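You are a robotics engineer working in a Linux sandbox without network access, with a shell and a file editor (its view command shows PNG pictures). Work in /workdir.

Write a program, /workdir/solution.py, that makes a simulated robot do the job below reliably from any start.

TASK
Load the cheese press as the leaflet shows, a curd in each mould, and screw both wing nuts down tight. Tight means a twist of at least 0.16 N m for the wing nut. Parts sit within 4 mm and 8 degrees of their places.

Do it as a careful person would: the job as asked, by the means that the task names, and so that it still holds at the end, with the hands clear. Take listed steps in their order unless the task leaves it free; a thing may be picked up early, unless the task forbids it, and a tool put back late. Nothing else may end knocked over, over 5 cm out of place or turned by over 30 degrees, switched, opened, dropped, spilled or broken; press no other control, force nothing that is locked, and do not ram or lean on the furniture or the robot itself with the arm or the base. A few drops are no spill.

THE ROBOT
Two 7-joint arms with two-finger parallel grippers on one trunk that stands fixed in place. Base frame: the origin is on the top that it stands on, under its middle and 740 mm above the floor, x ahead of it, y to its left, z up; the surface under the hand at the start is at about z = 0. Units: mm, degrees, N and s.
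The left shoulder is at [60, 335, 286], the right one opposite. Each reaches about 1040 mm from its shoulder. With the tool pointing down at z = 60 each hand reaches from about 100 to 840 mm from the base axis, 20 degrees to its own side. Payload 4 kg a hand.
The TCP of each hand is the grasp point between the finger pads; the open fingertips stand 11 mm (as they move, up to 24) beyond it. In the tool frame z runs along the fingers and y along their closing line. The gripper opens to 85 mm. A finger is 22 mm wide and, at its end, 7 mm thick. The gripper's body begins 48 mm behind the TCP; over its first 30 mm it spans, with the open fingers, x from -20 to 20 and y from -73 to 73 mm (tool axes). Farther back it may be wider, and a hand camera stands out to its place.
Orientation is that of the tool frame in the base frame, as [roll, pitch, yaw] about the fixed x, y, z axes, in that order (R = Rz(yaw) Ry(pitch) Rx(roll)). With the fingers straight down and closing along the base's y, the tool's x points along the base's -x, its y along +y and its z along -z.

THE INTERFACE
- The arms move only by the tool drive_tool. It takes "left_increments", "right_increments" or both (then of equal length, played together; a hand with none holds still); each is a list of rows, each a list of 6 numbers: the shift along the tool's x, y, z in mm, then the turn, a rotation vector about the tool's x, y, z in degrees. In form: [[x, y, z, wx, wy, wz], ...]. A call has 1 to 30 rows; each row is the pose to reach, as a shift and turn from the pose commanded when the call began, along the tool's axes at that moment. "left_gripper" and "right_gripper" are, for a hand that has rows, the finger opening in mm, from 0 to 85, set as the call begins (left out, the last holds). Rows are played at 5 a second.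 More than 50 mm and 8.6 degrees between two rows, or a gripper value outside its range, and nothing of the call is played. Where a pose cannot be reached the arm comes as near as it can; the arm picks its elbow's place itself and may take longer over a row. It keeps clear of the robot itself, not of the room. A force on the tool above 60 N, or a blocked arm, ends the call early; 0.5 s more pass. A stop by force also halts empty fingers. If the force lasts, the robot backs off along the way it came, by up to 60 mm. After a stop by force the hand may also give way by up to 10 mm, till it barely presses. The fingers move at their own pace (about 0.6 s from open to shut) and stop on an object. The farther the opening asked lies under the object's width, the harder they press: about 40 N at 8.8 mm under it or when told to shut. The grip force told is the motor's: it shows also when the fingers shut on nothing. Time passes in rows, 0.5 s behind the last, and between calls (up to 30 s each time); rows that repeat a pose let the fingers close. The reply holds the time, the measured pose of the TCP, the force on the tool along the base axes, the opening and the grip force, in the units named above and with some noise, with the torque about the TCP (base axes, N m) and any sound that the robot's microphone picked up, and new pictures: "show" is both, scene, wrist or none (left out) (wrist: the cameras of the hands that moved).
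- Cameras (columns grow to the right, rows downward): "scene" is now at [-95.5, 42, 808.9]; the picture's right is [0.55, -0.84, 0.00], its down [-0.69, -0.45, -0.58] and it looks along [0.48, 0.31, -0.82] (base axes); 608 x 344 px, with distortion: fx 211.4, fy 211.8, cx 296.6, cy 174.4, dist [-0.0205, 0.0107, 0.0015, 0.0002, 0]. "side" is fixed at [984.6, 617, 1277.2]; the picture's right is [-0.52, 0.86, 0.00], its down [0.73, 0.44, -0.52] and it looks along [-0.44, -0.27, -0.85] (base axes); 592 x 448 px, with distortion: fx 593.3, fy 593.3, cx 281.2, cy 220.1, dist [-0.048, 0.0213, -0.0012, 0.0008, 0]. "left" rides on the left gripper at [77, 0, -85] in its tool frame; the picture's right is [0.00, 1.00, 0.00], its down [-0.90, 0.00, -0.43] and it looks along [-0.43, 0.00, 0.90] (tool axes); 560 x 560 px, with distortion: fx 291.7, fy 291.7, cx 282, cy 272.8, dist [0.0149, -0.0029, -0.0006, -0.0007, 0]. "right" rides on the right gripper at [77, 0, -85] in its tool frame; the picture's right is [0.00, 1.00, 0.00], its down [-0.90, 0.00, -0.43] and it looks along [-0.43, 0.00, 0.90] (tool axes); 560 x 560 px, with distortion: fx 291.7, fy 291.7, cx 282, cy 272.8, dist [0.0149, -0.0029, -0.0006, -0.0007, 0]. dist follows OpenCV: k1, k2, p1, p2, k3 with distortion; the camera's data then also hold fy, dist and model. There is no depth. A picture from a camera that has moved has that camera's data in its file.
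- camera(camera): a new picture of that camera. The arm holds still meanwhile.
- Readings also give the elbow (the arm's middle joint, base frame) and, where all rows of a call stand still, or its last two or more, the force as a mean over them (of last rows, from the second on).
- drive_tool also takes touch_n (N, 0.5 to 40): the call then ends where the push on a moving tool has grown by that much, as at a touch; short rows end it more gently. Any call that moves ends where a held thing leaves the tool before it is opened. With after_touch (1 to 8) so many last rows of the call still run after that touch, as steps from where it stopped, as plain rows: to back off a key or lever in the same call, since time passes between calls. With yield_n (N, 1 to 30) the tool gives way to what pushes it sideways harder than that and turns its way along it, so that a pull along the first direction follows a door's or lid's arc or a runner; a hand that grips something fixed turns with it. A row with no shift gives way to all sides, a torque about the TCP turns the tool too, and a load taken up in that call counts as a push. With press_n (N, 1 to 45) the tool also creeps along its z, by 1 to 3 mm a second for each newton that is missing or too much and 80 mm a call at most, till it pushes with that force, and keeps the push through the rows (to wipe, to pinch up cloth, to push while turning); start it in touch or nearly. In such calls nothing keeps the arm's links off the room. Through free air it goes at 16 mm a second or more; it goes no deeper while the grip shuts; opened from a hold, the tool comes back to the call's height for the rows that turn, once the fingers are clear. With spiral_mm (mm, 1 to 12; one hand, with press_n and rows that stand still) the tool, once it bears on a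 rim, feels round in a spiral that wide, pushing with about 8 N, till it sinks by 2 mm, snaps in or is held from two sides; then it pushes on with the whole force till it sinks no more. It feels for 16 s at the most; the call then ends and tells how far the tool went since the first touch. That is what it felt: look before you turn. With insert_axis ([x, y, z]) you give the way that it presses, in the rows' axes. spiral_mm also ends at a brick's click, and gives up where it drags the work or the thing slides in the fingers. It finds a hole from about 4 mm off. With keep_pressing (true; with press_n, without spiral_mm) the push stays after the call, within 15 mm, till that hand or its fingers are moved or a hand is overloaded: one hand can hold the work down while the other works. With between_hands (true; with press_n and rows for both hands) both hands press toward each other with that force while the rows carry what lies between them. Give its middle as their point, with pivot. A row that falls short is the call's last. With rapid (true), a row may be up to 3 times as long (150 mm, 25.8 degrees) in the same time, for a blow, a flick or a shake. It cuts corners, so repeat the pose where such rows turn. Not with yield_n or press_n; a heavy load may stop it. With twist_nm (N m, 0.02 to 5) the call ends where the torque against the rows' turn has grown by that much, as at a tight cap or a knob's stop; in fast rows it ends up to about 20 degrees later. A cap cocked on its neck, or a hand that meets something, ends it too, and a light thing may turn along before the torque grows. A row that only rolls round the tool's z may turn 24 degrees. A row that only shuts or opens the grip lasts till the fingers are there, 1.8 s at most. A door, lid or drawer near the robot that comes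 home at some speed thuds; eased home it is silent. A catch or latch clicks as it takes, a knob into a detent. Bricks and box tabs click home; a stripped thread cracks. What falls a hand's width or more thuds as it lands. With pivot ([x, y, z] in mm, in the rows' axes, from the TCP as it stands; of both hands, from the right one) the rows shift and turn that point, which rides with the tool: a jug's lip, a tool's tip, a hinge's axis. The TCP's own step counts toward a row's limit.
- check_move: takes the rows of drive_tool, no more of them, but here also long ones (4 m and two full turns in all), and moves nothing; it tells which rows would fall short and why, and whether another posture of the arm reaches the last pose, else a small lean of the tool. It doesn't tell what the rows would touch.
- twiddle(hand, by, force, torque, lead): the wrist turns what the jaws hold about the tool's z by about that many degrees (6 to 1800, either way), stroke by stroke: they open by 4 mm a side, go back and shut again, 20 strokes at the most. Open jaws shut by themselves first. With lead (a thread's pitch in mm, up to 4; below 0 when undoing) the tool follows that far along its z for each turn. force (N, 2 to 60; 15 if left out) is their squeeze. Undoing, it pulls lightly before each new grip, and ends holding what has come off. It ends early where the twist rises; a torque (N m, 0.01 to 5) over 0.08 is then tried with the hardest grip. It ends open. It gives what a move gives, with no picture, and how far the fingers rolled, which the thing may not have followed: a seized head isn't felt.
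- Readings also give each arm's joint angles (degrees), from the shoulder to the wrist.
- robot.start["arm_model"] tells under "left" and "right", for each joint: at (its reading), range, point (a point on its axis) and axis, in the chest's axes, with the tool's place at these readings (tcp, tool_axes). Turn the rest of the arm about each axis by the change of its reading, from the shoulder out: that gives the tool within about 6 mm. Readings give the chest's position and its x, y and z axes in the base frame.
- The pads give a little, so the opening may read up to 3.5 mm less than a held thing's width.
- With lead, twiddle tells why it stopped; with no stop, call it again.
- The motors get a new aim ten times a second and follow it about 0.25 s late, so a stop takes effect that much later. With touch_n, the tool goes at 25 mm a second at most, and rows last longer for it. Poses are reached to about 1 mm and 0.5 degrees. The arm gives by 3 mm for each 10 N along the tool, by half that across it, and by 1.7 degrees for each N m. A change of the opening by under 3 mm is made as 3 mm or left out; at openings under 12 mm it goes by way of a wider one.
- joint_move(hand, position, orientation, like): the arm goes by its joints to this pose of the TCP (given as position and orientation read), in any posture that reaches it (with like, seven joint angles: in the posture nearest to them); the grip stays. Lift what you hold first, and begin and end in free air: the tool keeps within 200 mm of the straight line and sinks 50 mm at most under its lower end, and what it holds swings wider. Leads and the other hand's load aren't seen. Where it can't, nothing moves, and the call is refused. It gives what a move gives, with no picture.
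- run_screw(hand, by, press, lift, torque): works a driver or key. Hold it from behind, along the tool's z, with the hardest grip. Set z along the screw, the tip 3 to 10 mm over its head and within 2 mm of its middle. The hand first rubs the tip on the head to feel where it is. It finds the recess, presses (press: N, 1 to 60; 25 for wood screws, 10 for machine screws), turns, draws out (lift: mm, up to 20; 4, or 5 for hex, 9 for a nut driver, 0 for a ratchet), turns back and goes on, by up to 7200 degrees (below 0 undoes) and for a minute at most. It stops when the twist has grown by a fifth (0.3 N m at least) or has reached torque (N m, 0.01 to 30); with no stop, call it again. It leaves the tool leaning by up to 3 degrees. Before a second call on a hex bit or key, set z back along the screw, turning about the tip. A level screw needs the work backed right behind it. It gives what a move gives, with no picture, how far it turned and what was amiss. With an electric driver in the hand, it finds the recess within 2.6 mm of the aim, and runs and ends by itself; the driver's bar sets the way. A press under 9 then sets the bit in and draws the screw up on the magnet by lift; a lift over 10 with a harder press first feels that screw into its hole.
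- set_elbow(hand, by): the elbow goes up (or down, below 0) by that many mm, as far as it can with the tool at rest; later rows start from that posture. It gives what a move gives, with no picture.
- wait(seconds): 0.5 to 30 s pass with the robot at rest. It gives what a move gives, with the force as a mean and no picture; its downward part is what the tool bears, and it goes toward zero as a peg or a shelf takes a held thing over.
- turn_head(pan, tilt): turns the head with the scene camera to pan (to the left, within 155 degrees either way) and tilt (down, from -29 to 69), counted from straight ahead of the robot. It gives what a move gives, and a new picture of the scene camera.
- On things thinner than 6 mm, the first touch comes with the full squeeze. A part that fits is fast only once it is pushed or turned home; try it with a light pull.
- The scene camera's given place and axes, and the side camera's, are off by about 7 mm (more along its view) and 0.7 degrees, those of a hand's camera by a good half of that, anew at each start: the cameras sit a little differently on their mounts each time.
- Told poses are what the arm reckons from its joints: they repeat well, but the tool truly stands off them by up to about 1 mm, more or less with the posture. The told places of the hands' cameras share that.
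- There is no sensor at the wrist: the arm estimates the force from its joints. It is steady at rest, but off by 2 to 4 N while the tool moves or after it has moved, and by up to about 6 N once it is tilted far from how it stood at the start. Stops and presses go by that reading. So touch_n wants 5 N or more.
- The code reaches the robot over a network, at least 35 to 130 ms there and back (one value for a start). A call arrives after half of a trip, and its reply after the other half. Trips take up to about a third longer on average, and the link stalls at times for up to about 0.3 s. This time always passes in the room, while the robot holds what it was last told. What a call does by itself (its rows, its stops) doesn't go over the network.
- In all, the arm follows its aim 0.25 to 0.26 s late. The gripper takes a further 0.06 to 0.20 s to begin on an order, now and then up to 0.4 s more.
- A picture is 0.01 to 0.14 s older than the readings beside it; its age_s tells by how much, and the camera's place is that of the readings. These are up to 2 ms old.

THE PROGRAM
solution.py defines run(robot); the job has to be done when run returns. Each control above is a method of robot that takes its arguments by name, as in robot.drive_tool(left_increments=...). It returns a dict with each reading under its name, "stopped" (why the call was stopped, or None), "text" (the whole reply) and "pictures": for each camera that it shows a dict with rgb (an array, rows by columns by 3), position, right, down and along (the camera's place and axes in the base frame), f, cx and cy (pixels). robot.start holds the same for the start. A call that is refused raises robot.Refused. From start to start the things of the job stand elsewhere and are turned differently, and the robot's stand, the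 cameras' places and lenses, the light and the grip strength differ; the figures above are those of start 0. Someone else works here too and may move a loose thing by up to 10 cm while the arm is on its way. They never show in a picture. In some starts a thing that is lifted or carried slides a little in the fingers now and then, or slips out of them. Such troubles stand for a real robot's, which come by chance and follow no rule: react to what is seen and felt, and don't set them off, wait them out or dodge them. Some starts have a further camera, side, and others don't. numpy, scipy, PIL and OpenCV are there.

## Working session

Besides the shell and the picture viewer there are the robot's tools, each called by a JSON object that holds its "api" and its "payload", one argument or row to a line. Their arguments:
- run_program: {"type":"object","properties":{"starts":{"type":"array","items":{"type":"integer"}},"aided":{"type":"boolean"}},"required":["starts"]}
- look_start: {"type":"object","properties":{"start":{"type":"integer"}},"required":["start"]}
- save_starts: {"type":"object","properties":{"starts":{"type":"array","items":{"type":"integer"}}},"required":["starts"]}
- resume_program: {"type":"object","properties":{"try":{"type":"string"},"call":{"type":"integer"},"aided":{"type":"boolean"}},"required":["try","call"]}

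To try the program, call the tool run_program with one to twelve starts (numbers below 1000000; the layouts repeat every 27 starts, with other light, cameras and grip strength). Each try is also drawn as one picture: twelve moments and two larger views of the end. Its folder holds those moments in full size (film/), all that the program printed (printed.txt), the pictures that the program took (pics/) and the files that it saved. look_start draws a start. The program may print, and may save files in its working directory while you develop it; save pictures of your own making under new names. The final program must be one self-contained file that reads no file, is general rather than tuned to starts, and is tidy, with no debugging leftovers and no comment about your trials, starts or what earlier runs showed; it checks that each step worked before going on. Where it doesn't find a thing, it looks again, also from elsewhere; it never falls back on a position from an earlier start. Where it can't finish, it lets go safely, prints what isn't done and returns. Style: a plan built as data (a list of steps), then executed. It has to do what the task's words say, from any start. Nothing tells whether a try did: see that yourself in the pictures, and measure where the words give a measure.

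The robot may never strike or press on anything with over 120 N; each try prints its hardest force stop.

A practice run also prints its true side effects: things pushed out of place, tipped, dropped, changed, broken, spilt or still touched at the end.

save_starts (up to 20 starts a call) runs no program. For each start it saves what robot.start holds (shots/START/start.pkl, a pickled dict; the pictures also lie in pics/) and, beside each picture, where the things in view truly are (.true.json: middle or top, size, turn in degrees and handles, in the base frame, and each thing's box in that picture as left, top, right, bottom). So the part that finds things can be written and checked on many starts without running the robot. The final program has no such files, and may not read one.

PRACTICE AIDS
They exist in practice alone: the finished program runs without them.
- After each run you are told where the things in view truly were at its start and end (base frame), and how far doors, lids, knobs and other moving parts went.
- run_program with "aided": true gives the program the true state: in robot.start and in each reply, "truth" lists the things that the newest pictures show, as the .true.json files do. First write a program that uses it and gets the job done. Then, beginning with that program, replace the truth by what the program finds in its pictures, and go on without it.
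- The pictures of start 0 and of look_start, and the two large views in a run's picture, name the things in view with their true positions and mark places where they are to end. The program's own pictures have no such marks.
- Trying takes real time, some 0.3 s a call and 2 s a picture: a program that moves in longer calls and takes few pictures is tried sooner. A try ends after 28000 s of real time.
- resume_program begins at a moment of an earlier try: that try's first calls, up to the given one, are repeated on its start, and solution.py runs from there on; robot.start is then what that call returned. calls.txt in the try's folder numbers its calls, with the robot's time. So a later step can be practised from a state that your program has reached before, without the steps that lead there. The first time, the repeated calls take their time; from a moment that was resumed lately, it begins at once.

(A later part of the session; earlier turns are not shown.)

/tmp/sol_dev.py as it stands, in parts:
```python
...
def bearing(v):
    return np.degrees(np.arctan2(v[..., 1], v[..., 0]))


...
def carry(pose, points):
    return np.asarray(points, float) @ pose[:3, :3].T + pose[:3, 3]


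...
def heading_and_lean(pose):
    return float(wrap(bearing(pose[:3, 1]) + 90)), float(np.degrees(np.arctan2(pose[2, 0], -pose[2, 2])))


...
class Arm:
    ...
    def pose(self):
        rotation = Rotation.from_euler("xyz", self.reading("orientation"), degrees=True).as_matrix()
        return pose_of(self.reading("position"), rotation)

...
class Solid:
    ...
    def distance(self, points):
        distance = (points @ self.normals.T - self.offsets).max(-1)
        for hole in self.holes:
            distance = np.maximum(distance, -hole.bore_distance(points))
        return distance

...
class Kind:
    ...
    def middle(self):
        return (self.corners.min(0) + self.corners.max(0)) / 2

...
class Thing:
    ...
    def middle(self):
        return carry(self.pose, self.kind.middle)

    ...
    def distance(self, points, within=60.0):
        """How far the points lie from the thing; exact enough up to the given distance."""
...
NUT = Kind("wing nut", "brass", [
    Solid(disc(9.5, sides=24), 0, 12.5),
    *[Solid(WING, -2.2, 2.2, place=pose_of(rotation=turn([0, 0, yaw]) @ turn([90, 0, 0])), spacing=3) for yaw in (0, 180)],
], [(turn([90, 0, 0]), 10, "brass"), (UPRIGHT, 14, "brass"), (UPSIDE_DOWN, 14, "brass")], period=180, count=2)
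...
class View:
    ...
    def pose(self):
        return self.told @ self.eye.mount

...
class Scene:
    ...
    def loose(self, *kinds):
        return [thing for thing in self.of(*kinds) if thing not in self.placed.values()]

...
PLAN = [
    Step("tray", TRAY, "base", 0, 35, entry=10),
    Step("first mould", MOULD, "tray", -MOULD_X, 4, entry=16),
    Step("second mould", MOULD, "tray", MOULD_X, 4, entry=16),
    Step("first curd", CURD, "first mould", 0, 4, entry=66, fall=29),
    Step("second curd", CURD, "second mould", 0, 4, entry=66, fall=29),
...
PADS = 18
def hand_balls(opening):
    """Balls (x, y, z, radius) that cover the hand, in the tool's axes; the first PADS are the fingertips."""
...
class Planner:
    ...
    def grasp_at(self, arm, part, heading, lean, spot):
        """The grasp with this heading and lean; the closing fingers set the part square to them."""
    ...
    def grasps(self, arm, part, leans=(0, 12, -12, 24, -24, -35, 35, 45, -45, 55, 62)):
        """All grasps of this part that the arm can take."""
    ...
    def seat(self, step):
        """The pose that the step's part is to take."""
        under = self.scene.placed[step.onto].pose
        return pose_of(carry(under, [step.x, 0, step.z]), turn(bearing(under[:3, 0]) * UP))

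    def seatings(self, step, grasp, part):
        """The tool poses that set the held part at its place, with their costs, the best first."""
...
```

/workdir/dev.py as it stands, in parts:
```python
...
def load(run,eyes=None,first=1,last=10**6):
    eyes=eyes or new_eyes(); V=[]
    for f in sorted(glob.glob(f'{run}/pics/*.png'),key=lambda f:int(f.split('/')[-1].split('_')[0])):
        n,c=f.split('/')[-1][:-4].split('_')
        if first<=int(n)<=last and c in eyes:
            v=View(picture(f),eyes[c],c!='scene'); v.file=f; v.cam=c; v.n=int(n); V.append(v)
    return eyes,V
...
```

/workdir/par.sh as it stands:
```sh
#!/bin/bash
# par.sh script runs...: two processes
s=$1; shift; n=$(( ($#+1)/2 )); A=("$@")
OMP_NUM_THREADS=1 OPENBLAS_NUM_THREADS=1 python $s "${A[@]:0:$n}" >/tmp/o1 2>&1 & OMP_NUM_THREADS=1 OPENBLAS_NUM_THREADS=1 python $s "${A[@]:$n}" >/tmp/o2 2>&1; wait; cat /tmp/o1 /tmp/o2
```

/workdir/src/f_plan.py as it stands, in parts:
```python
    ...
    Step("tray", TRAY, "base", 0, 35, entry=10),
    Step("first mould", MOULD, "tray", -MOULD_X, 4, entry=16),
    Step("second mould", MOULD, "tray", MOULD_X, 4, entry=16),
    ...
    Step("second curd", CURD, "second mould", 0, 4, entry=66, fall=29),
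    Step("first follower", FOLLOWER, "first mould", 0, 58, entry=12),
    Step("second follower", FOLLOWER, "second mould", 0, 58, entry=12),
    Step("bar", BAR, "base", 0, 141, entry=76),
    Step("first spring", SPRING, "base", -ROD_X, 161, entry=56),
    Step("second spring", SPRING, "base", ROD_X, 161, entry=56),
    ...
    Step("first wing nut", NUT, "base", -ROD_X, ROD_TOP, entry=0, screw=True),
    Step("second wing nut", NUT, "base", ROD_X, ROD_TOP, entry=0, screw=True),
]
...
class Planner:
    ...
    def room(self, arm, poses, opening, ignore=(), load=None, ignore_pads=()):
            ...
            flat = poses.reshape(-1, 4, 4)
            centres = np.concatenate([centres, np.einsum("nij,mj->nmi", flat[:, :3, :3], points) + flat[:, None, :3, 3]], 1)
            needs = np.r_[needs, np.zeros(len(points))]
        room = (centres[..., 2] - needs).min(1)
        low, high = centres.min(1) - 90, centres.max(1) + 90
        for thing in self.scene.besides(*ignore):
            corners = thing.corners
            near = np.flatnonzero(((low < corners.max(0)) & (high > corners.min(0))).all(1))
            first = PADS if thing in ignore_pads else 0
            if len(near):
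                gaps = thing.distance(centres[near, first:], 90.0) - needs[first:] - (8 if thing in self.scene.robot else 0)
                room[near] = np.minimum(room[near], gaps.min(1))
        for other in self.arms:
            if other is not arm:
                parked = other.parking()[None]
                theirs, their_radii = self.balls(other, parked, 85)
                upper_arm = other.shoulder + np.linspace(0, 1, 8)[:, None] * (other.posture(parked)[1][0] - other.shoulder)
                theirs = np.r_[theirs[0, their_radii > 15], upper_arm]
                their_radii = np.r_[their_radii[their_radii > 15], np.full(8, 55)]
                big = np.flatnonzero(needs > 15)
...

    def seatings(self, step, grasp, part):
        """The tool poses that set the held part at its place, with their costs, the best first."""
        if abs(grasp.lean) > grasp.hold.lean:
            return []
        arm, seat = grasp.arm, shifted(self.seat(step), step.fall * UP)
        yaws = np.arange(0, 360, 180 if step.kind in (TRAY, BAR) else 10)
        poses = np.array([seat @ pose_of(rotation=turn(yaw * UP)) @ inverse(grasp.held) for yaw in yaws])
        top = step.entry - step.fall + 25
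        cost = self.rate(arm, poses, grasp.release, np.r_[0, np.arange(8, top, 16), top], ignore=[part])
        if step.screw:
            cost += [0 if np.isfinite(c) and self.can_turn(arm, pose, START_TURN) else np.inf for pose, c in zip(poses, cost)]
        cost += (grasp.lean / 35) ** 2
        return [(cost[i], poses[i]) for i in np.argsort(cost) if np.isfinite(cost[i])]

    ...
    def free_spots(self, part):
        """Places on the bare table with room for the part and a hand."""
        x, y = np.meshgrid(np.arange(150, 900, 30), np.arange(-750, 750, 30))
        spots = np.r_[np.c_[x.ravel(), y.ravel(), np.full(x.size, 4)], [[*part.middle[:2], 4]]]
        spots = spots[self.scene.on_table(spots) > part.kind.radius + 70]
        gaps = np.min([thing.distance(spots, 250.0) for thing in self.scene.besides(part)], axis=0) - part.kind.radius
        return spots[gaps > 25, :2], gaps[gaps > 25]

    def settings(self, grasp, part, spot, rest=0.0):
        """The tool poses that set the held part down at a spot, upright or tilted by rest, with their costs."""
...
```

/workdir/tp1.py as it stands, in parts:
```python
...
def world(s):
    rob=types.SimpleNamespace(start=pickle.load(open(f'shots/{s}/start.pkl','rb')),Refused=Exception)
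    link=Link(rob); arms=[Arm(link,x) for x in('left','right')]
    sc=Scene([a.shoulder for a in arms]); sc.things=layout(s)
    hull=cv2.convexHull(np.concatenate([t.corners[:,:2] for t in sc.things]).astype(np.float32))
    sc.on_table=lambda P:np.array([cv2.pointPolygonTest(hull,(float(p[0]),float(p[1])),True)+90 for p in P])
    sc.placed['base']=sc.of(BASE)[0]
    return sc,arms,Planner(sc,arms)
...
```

```bash
cd /workdir && cat src/e_scene.py t_survey.py
```

```text
# ---------------------------------------------------------------- what stands where

SMALL_PARTS = (FOLLOWER, CURD, MOULD, NUT, WASHER, SPRING)
BOARDS = (SLATE, PEG_BOARD)
LEAST_MERIT = 0.17


def clash(thing, others):
    """How deep the thing would reach into the others."""
    depth, points = -1.0, np.r_[thing.corners, [thing.middle]]
    for other in others:
        apart = np.linalg.norm(other.middle - thing.middle)
        if other.kind is thing.kind and apart < 0.8 * thing.kind.radius:
            return np.inf
        if apart < other.kind.radius + thing.kind.radius:
            depth = max(depth, -other.distance(points, 1).min(), -thing.distance(other.middle[None], 1)[0])
    return depth


def merit(thing):
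    return thing.score * thing.look


def rock(thing, views, others):
    """Tries whether the thing fits the views better when it leans on something."""
    views = [view for view in views if view.shows(thing.corners).any()]
    top = np.r_[thing.middle[:2], thing.corners[:, 2].max()]
    tries = [replace(thing, pose=nudged(thing.pose, top, np.r_[0, 0, 2, 18 * level(way)])) for way in range(0, 360, 60)]
    for other in tries:
        fit([other], views, others, LOOSE, (5, 3, 2, 2))
        other.score -= 0.02
    return max([thing, *tries], key=merit)


def spot(kind, chart, others, where, rests=None, supports=(0.0,), slack=ON_LEVEL, reaches=(5, 3, 2, 2)):
    """Things of this kind in the chart's views, the likeliest first."""
    guesses = [guess for rest in rests or kind.rests for support in supports
               for guess in chart.guesses(kind, rest, support, kind.count + 1, where)]
    guesses = [guess for guess in sorted(guesses, key=lambda guess: -guess.look) if clash(guess, others) < 9][:10]
    for guess in guesses:
        fit([guess], [view for view in chart.views if view.shows(guess.corners).any()], others, slack, reaches)
    found = []
    for guess in sorted(guesses, key=merit, reverse=True):
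        if len(found) < kind.count and merit(guess) > LEAST_MERIT / 2 and clash(guess, found) < 4.5:
            if slack is LOOSE and kind in SMALL_PARTS and (guess.score < 0.7 or 5 < guess.tilt % 90 < 85):
                guess = rock(guess, chart.views, others)
            if merit(guess) > LEAST_MERIT and clash(guess, [*others, *found]) < 4.5:
                found.append(guess.reversed() if kind.reversible and guess.tilt > 90 else guess)
    return found


class Scene:
    """All that is known to stand on the table."""

    def __init__(self, shoulders):
        self.robot = [Thing(MAST, np.eye(4))] + [Thing(COLUMN, pose_of(shoulder * [1, 1, 0])) for shoulder in shoulders]
        self.things, self.placed, self.chart, self.margin = [], {}, None, None

    def of(self, *kinds):
        return [thing for thing in self.things if thing.kind in kinds]

    def loose(self, *kinds):
        return [thing for thing in self.of(*kinds) if thing not in self.placed.values()]

    def besides(self, *things):
        return [thing for thing in self.robot + self.things if thing not in things]

    def missing(self):
        return [kind for kind in (BASE, TRAY, BAR, *SMALL_PARTS) if len(self.of(kind)) < kind.count]

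    def on_table(self, points):
        """How far inside the table's edge the points lie."""
        return self.chart.at(self.margin, points)

    def take_stock(self, views, eyes):
        """Finds everything in a round of views, and learns on the way how the cameras sit."""
        self.things = []
        near = [view for view in views if view.on_hand]
        self.chart = chart = Chart(near, (-200, -1000), (1300, 1000), self.robot, cell=4)
        table = chart.table()
        self.margin = cv2.distanceTransform(table.astype(np.uint8), cv2.DIST_L2, 5) * chart.cell
        for kind in (BASE, BAR, FOLLOWER, *BOARDS):
            guesses = chart.guesses(kind, kind.rests[0], 0, kind.count, table & chart.vacant(self.things))
            self.things += [guess for guess in guesses if guess.look > 0.35]
        fit(self.things, views, self.robot, ON_LEVEL, (14, 10, 6, 4, 3, 2), eyes)
        self.things = [thing for thing in self.things if thing.score > 0.35]
        apart = cv2.erode(chart.vacant(self.of(BASE, BAR, PEG_BOARD)).astype(np.uint8), np.ones((31, 31))) > 0
        leaflets = [Thing(LEAFLET, nudged(guess.pose, guess.middle, np.r_[np.zeros(5), yaw]))
                    for guess in chart.guesses(LEAFLET, LEAFLET.rests[0], 0, 2, table & apart) for yaw in (0, 180)]
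        for leaflet in leaflets:
            fit([leaflet], views, self.robot, ON_LEVEL, (20, 12, 8, 5, 3))
        self.things = self.of(BASE, *BOARDS) + [leaflet for leaflet in sorted(leaflets, key=merit)[-1:] if leaflet.score > 0.3]
        cells = chart.low + chart.cell * np.argwhere(table)[:, ::-1]
        chart = Chart(near, cells.min(0), cells.max(0), self.robot + self.of(LEAFLET))
        table = chart.table()
        for kind in (BAR, *SMALL_PARTS[:-1], TRAY, SPRING):
            where = table & chart.vacant([thing for thing in self.things if thing.kind not in BOARDS])
            self.things += spot(kind, chart, self.besides(), where, kind.rests[:2 if kind in SMALL_PARTS else 1],
                                (0, 8) if kind in SMALL_PARTS else (0,), LOOSE)
        flat = [thing for thing in self.things if self.lay_flat(thing) and thing.kind not in (SPRING, NUT, LEAFLET)]
        fit(flat, views, self.besides(*flat), ON_LEVEL, (3, 2, 2), eyes)
        for thing in self.of(*SMALL_PARTS):
            self.refine(thing, near)

    def heights(self, thing):
        """The heights of the level surfaces that the thing could rest on."""
        heights = [0.0]
        for other in self.besides(thing, *self.robot):
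            for solid in other.kind.solids if other.tilt < 5 else ():
                top = carry(other.pose, solid.corners)[:, 2].max()
                if other.distance(np.array([[*thing.middle[:2], top - 1]]))[0] < 0:
                    heights.append(top)
                heights += [carry(other.pose, hole.corners)[:, 2].min() for hole in solid.holes
                            if hole.bore_distance(carry(inverse(other.pose), thing.middle)) < 0]
        return np.array(heights)

    def lay_flat(self, thing):
        """Sets the thing exactly on what it rests on, if it seems to stand or lie flat there."""
        lying = abs(thing.tilt - 90) < 9 and thing.kind in (MOULD, CURD, SPRING, NUT)
        if not lying and thing.tilt > (9 if thing.kind in SMALL_PARTS else 1.2):
            return False
        axis = unit(thing.axis * [1, 1, 0]) if lying else UP
        flat = Thing(thing.kind, nudged(thing.pose, thing.middle, np.r_[0, 0, 0, np.degrees(np.cross(thing.axis, axis))]))
        gaps = self.heights(thing) - flat.corners[:, 2].min()
        gap = gaps[np.abs(gaps).argmin()]
        if abs(gap) < 3:
            thing.pose = shifted(flat.pose, gap * UP)
        return abs(gap) < 3

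    def refine(self, thing, views, reaches=(3, 2, 2)):
        """Fits a loose thing to the views. Returns whether they show it."""
        others = self.besides(thing)
        if self.lay_flat(thing):
            rolls = thing.kind is NUT and thing.tilt > 45
            fit([thing], views, others, (30, 30, 0.01, 10 if rolls else 0.01, 0.01, 30), reaches,
                axes=turn(bearing(thing.axis) * UP))
        else:
            fit([thing], views, others, (30, 30, 2, 6, 6, 30), reaches)
        return thing.score > (0.25 if thing.kind is SPRING else 0.4)

    def search(self, kind, views, around, radius):
        """Looks for a thing of this kind that isn't among the known ones, in any way that it may have come to rest."""
        chart = Chart(views, around[:2] - radius, around[:2] + radius, self.robot + self.of(LEAFLET))
        cells = chart.low + chart.cell * np.stack(np.meshgrid(*map(np.arange, chart.size)), -1)
        where = self.on_table(cells) > 0
        others = self.besides()
        found = spot(kind, chart, others, where, None, (0, 8), LOOSE if kind is not BASE else ON_LEVEL, (8, 5, 3, 2))
        on_press = where & ~chart.vacant(self.of(BASE))
        if on_press.any():
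            tops = {round(thing.corners[:, 2].max() / 6) * 6 for thing in self.placed.values() if thing.kind is not BASE}
            found += spot(kind, chart, others, on_press, None, (37, *tops), LOOSE, (8, 5, 3, 2))
        return max(found, key=merit, default=None)



import json
def run(robot):
    link=Link(robot); arms=[Arm(link,s) for s in('left','right')]
    T={}; meta=[]
    def note(rep):
        for t in rep.get('truth',[]): T[t['name'],tuple(t['centre'])]=t
    note(robot.start)
    for a in arms:
        a.move(shifted(a.aim,[0,0,max(0,370-a.aim[2,3])]))
        a.swing_to(a.parking())
    note(link.call('turn_head',pan=0,tilt=60))
    far=max(t['centre'][0] for t in T.values() if t['name']!='leaflet')>700
    for a in arms:
        V=[(380,-35,0,0),(400,-30,-70,15),(470,-30,0,25),(470,-4,0,25),(470,22,0,25)]+[(560,0,0,40),(560,25,0,40)]*int(far)+[(450,48,0,25),(380,68,0,0),(400,35,110,0),(380,38,0,0),(400,35,-100,0),(380,0,0,0)]
        for r,b,ph,l in V:
            p=a.from_polar([r,-a.mirror*b,315,-a.mirror*ph,l]); path=a.arc(a.aim,p)
            s=a.play(path,rest=2)
            rep=link.call('camera',camera=a.side); note(rep)
            meta.append({k:v for k,v in link.reply.items() if k not in('pictures','truth','text')})
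            if s or a.strain()>45: print(a.side,(r,b,ph,l),s,round(a.strain()),round(float(a.ease(p))))
        a.play(a.arc(a.aim,a.parking()))
    json.dump({'truth':list(T.values()),'meta':meta,'start':{k:v for k,v in robot.start.items() if k not in('pictures','truth','text')}},open('survey.json','w'))
```

```bash
cd /workdir && cat > dbg1.py <<'E'
from tp1 import *
sc,arms,pl=world(0)
for step in PLAN:
    part=sc.loose(step.kind)[0]
    if step.name in('first mould','first follower','second wing nut','first spring'):
        for a in arms:
            gs=pl.grasps(a,part); print(step.name,a.side,len(gs),sorted({round(g.lean) for g in gs}))
        for lean in (0,12,24):
            a=arms[0]
            g=pl.grasp_at(a,part if part.tilt<50 else Thing(part.kind,np.eye(4)),0,lean,(0,0))
            for op in (g.opening,g.hold.width,g.release):
                b=hand_balls(op); P=carry(g.pose,b[:,:3]); pp=Thing(part.kind,g.pose@g.held); d=pp.distance(P)-b[:,3]
                i=np.argsort(d[PADS:])[0]+PADS
                print(' lean',lean,'op',op,'held',g.held[:3,3],'min',d[i].round(1),b[i])
            print('  seatings',[len(pl.seatings(step,replace(g,arm=a),part)) for a in arms])
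    part.pose=pl.seat(step); sc.placed[step.name]=part
E
python dbg1.py
```

```text
first mould left 0 []
first mould right 0 []
 lean 0 op 73 held [ 0.   0.  64.2] min 7.6 [  5.   44.5 -13.7   8. ]
 lean 0 op 58 held [ 0.   0.  64.2] min 0.3 [ 5.  37.  -9.8  8. ]
 lean 0 op 67 held [ 0.   0.  64.2] min 4.7 [  5.    41.5  -11.97   8.  ]
  seatings [22, 20]
 lean 12 op 73 held [-12.57   0.    64.87] min 7.5 [  5.  -44.5 -13.7   8. ]
 lean 12 op 58 held [-12.57   0.    64.87] min -0.0 [  5.  -37.   -9.8   8. ]
 lean 12 op 67 held [-12.57   0.    64.87] min 4.5 [  5.   -41.5  -11.97   8.  ]
  seatings [3, 13]
 lean 24 op 73 held [-25.04   0.    62.21] min 7.5 [  5.   44.5 -13.7   8. ]
 lean 24 op 58 held [-25.04   0.    62.21] min 0.0 [ 5.  37.  -9.8  8. ]
 lean 24 op 67 held [-25.04   0.    62.21] min 4.4 [  5.    41.5  -11.97   8.  ]
  seatings [5, 18]
first follower left 0 []
first follower right 0 []
 lean 0 op 39 held [ 0.    0.   44.75] min 8.2 [-5.  27.5 -6.6  8. ]
 lean 0 op 24 held [ 0.    0.   44.75] min 0.8 [-5.   20.   -5.25  8.  ]
 lean 0 op 33 held [ 0.    0.   44.75] min 5.2 [-5.   24.5  -5.95  8.  ]
  seatings [22, 20]
 lean 12 op 39 held [-7.42  0.   45.98] min 7.7 [ 5.  27.5 -6.6  8. ]
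 lean 12 op 24 held [-7.42  0.   45.98] min 0.7 [ 5.   20.   -5.25  8.  ]
 lean 12 op 33 held [-7.42  0.   45.98] min 4.7 [ 5.   24.5  -5.95  8.  ]
  seatings [13, 21]
 lean 24 op 39 held [-14.98   0.    44.96] min 7.8 [ 5.  27.5 -6.6  8. ]
 lean 24 op 24 held [-14.98   0.    44.96] min 2.0 [ 5.   20.   -5.25  8.  ]
 lean 24 op 33 held [-14.98   0.    44.96] min 4.8 [ 5.   24.5  -5.95  8.  ]
  seatings [7, 17]
first spring left 59 [-45, -35, -24, 24, 35, 45, 62]
first spring right 47 [-45, -35, -24, 24, 35, 45, 62]
 lean 0 op 33 held [ 0.    0.   44.02] min 8.0 [ 5.   24.5  -5.95  8.  ]
 lean 0 op 18 held [ 0.    0.   44.02] min 1.0 [-5.   17.   -4.98  8.  ]
 lean 0 op 27 held [ 0.    0.   44.02] min 5.1 [ 5.   21.5  -5.45  8.  ]
  seatings [32, 0]
 lean 12 op 33 held [-6.98  0.   45.32] min 7.5 [ 5.   24.5  -5.95  8.  ]
 lean 12 op 18 held [-6.98  0.   45.32] min 2.0 [ -5.   -17.    -4.98   8.  ]
 lean 12 op 27 held [-6.98  0.   45.32] min 4.5 [ 5.   21.5  -5.45  8.  ]
  seatings [30, 6]
 lean 24 op 33 held [-14.18   0.    44.5 ] min 7.7 [ 5.   24.5  -5.95  8.  ]
 lean 24 op 18 held [-14.18   0.    44.5 ] min 3.7 [-5.   17.   -4.98  8.  ]
 lean 24 op 27 held [-14.18   0.    44.5 ] min 5.4 [ 5.   21.5  -5.45  8.  ]
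  seatings [18, 10]
second wing nut left 18 [-135, -125, -114, -102, -90, -78, -66, -55, -45, 45, 55, 66, 78, 90, 102, 114, 125, 135]
second wing nut right 6 [-90, 45, 55, 66, 78, 90]
 lean 0 op 34 held [ 0.    0.   25.49] min 11.0 [-5.   25.   -6.05  8.  ]
 lean 0 op 19 held [ 0.    0.   25.49] min 7.3 [-5.   17.5  -5.01  8.  ]
 lean 0 op 28 held [ 0.    0.   25.49] min 10.5 [-5.   22.   -5.52  8.  ]
  seatings [5, 5]
 lean 12 op 34 held [-2.74  0.   27.28] min 11.6 [-5.   25.   -6.05  8.  ]
 lean 12 op 19 held [-2.74  0.   27.28] min 7.3 [-5.   17.5  -5.01  8.  ]
 lean 12 op 28 held [-2.74  0.   27.28] min 11.1 [-5.   22.   -5.52  8.  ]
  seatings [0, 0]
 lean 24 op 34 held [-6.24  0.   27.75] min 10.9 [-5.   25.   -6.05  8.  ]
 lean 24 op 19 held [-6.24  0.   27.75] min 7.3 [-5.   17.5  -5.01  8.  ]
 lean 24 op 28 held [-6.24  0.   27.75] min 10.4 [-5.   22.   -5.52  8.  ]
  seatings [0, 0]
```

```bash
cd /workdir && python - <<'E'
import re
p='src/f_plan.py'; s=open(p).read()
s=s.replace('''            first = PADS if thing in ignore_pads else 0
            if len(near):
                gaps = thing.distance(centres[near, first:], 90.0) - needs[first:] - (8 if thing in self.scene.robot else 0)
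''','''            first, extra = (PADS, -4) if thing in ignore_pads else (0, 8 if thing in self.scene.robot else 0)
            if len(near):
                gaps = thing.distance(centres[near, first:], 90.0) - needs[first:] - extra
''')
open(p,'w').write(s)
E
./par.sh tp1.py 0 1 2 5 7 11
cat > dbg1.py <<'E'
from tp1 import *
sc,arms,pl=world(int(sys.argv[1]))
for step in PLAN:
    part=sc.loose(step.kind)[0]
    if step.screw:
      for part in sc.loose(NUT):
        print(step.name,part.middle,bearing(part.axis))
        spots,gaps=pl.free_spots(part); print(' spots',len(spots))
        for a in arms:
            gs=pl.grasps(a,part); print(' ',a.side,[(round(heading_and_lean(g.pose)[1]),round(g.lean),round(g.cost,1)) for g in gs])
            for g in gs:
                if abs(g.lean)<100: print('    ',round(g.lean),[len(pl.settings(g,part,s)) for s in spots[::len(spots)//10]])
    part.pose=pl.seat(step); sc.placed[step.name]=part
E
python dbg1.py 0
```

```text
0 14s/3 tr:L mo:R mo:L-12 cu:L-12 cu:L fo:L-12 fo:L ba:L sp:L-12 sp:L-12 wa:L wa:R nu:R-45>L nu:FAIL
1 13s/2 tr:R^57 mo:R mo:L-12 cu:R cu:R fo:R fo:L12 ba:L12 sp:L12 sp:FAIL wa:L wa:L-12 nu:FAIL nu:FAIL
2 14s/3 tr:R mo:L mo:L-12 cu:L cu:L-12 fo:R fo:R-12 ba:L12 sp:L sp:R-12 wa:L12 wa:R-12 nu:R-35^85>L nu:FAIL
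5 17s/5 tr:L mo:R-12 mo:R-12 cu:R cu:R12 fo:R fo:L ba:R12 sp:R-12 sp:R24 wa:R wa:L12 nu:R55>R nu:FAIL
7 13s/2 tr:L^162 mo:R mo:R cu:R cu:R12 fo:R fo:R-12 ba:R12 sp:R12 sp:R12 wa:R12 wa:L35 nu:R-35>R nu:FAIL
11 14s/3 tr:L mo:R-12 mo:L-24^999 cu:R cu:R-12 fo:L fo:R ba:R12 sp:R12 sp:L24 wa:R wa:R12 nu:FAIL nu:FAIL
first wing nut [108.    36.     9.58] 142.99999999999997
 spots 204
  left [(-24, -114, np.float64(1.1)), (-35, -125, np.float64(0.8)), (-45, -135, np.float64(1.3))]
  right [(-24, -114, np.float64(1.8)), (-35, -125, np.float64(0.8)), (-45, -135, np.float64(1.3))]
first wing nut [ 374.   -210.      9.58] 43.0
 spots 198
  left [(0, 90, np.float64(0.4)), (12, 102, np.float64(0.3)), (-12, 78, np.float64(0.4)), (24, 114, np.float64(0.4)), (-24, 66, np.float64(0.5)), (-35, 55, np.float64(0.8)), (35, 125, np.float64(1.1)), (45, 135, np.float64(2.4)), (-45, 45, np.float64(1.3)), (0, -90, np.float64(0.4)), (12, -78, np.float64(0.4)), (-12, -102, np.float64(0.3)), (24, -66, np.float64(0.5)), (-24, -114, np.float64(0.4)), (-35, -125, np.float64(1.1)), (35, -55, np.float64(0.8)), (45, -45, np.float64(1.3)), (-45, -135, np.float64(2.4))]
     90 [0, 0, 0, 0, 0, 0, 0, 0, 0, 0, 0]
     78 [0, 0, 0, 0, 0, 0, 0, 0, 0, 0, 0]
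     66 [2, 0, 3, 2, 3, 0, 0, 0, 0, 0, 4]
     55 [6, 1, 4, 4, 4, 0, 0, 0, 0, 0, 8]
     45 [9, 3, 6, 6, 6, 3, 0, 0, 0, 0, 12]
     -90 [0, 0, 0, 0, 0, 0, 0, 0, 0, 0, 0]
     -78 [0, 0, 0, 0, 0, 0, 0, 0, 0, 0, 0]
     -66 [0, 0, 0, 0, 0, 0, 0, 0, 0, 0, 0]
     -55 [0, 0, 0, 0, 0, 0, 0, 0, 0, 0, 0]
     -45 [7, 5, 8, 10, 10, 14, 7, 8, 13, 16, 15]
  right [(0, 90, np.float64(1.6)), (-12, 78, np.float64(0.4)), (-24, 66, np.float64(0.5)), (-35, 55, np.float64(0.8)), (-45, 45, np.float64(1.3)), (0, -90, np.float64(2.4))]
     90 [0, 0, 0, 0, 0, 0, 0, 0, 0, 0, 0]
     78 [0, 0, 0, 0, 0, 0, 0, 0, 0, 0, 0]
     66 [3, 0, 0, 0, 0, 1, 0, 0, 0, 0, 0]
     55 [4, 0, 0, 0, 0, 2, 0, 0, 0, 0, 0]
     45 [6, 0, 1, 0, 3, 4, 0, 0, 0, 0, 0]
     -90 [0, 0, 0, 0, 0, 0, 0, 0, 0, 0, 0]
second wing nut [108.    36.     9.58] 142.99999999999997
 spots 205
  left [(-24, -114, np.float64(1.1)), (-35, -125, np.float64(0.8)), (-45, -135, np.float64(1.3))]
  right [(-24, -114, np.float64(1.8)), (-35, -125, np.float64(0.8)), (-45, -135, np.float64(1.3))]
```

```bash
cd /workdir && cat > dbg1.py <<'E'
from tp1 import *
sc,arms,pl=world(int(sys.argv[1]))
print([(t.kind.name[:5],*t.middle[:2].round().astype(int).tolist()) for t in sc.things])
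for step in PLAN:
    part=sc.loose(step.kind)[0]
    if step.name in sys.argv[2:]:
      for part in sc.loose(step.kind):
        print(step.name,part.middle,round(bearing(part.axis)),round(part.tilt))
        spots,gaps=pl.free_spots(part); print(' spots',len(spots))
        for a in arms:
            gs=pl.grasps(a,part); print(' ',a.side,[(round(heading_and_lean(g.pose)[1]),round(g.lean),round(float(g.cost),1)) for g in gs if abs(g.lean)<70 and part.tilt>50],len(gs))
            for g in gs:
                if abs(g.lean)<70 and part.tilt>50: print('    ',round(g.lean),[len(pl.settings(g,part,s)) for s in spots[::len(spots)//10]], len(pl.seatings(step,g,part)))
            print('   probe',[len(pl.seatings(step,pl.grasp_at(a,Thing(part.kind,np.eye(4)),0,l,(0,0)),part)) for l in (0,24)])
    part.pose=pl.seat(step); sc.placed[step.name]=part
E
python dbg1.py 1 "first spring" "first wing nut"; python dbg1.py 11 "first wing nut"
```

```text
[('press', 315, -86), ('whey ', 134, 163), ('press', 226, -404), ('mould', 285, 444), ('curd', 413, 177), ('follo', 406, 434), ('sprin', 358, -315), ('washe', 148, -190), ('mould', 456, -1), ('curd', 531, -89), ('follo', 613, 6), ('sprin', 276, -525), ('washe', 162, -258), ('wing ', 419, -305), ('wing ', 419, -221), ('leafl', 562, -422), ('slate', 519, 194), ('peg b', 300, -387)]
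first spring [ 358. -315.   20.] 0 0
 spots 216
  left [] 81
   probe [32, 30]
  right [] 92
   probe [32, 31]
first spring [ 276.   -525.      5.03] -29 90
 spots 219
  left [] 0
   probe [32, 30]
  right [] 0
   probe [32, 31]
first wing nut [ 419.   -305.      9.58] 137 90
 spots 217
  left [] 2
   probe [5, 0]
  right [] 7
   probe [5, 0]
first wing nut [ 419.   -221.      9.58] 159 90
 spots 214
  left [] 4
   probe [5, 0]
  right [] 4
   probe [5, 0]
[('press', 525, -132), ('whey ', 246, -74), ('press', 815, -207), ('mould', 45, 133), ('curd', 535, 99), ('follo', 247, 44), ('sprin', 666, -21), ('washe', 761, -104), ('mould', 86, -49), ('curd', 312, -262), ('follo', 457, 115), ('sprin', 813, 1), ('washe', 652, -241), ('wing ', 786, -338), ('wing ', 957, -110), ('slate', 240, 135), ('leafl', 918, 117), ('peg b', 802, -130)]
first wing nut [ 786.   -338.      9.58] 92 90
 spots 188
  left [] 0
   probe [5, 0]
  right [] 0
   probe [5, 0]
first wing nut [ 957.   -110.      9.58] 13 90
 spots 179
  left [] 0
   probe [5, 0]
  right [] 1
   probe [5, 0]
```

```bash
cd /workdir && python - <<'E'
import json,glob
for s in range(27):
    T={}
    for f in glob.glob(f'shots/{s}/pics/*.true.json'):
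        for t in json.load(open(f))['things']: T[t['name'],tuple(t['centre'])]=t
    for t in T.values():
        if (t['tilt'] not in (0,) and t['name'] not in('wing nut','leaflet')) or (t['name']=='wing nut' and (t['tilt']!=90 or abs(t['foot_top_z'][0])>1)) or (t['foot_top_z'][0]>2): print(s,t['name'],t['centre'],t['tilt'],t['foot_top_z'])
E
```

```text
1 coil spring [276.0, -525.0, 9.0] 90 [-4.0, 21.0]
4 thick washer [250.0, -210.0, 8.0] 19 [-1.0, 18.0]
5 fresh curd [253.0, 108.0, 35.0] 0 [8.0, 62.0]
5 thick washer [698.0, -26.0, 12.0] 0 [8.0, 16.0]
6 thick washer [340.0, -311.0, 12.0] 0 [8.0, 16.0]
9 fresh curd [526.0, 261.0, 35.0] 0 [8.0, 62.0]
9 thick washer [499.0, -535.0, 9.0] 22 [0.0, 17.0]
10 coil spring [386.0, -538.0, 28.0] 0 [8.0, 48.0]
11 thick washer [761.0, -104.0, 12.0] 0 [8.0, 16.0]
12 coil spring [169.0, -92.0, 28.0] 0 [8.0, 48.0]
14 thick washer [325.0, -537.0, 8.0] 18 [-1.0, 18.0]
15 thick washer [418.0, -536.0, 11.0] 33 [-3.0, 25.0]
16 fresh curd [573.0, 301.0, 35.0] 0 [8.0, 62.0]
18 fresh curd [644.0, 504.0, 31.0] 12 [0.0, 63.0]
18 fresh curd [552.0, 385.0, 33.0] 20 [-4.0, 70.0]
19 thick washer [308.0, -74.0, 10.0] 30 [-2.0, 22.0]
20 thick washer [275.0, -234.0, 12.0] 0 [8.0, 16.0]
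22 thick washer [413.0, -396.0, 12.0] 0 [8.0, 16.0]
24 fresh curd [465.0, -20.0, 35.0] 0 [8.0, 62.0]
24 coil spring [323.0, -511.0, 28.0] 0 [8.0, 48.0]
```

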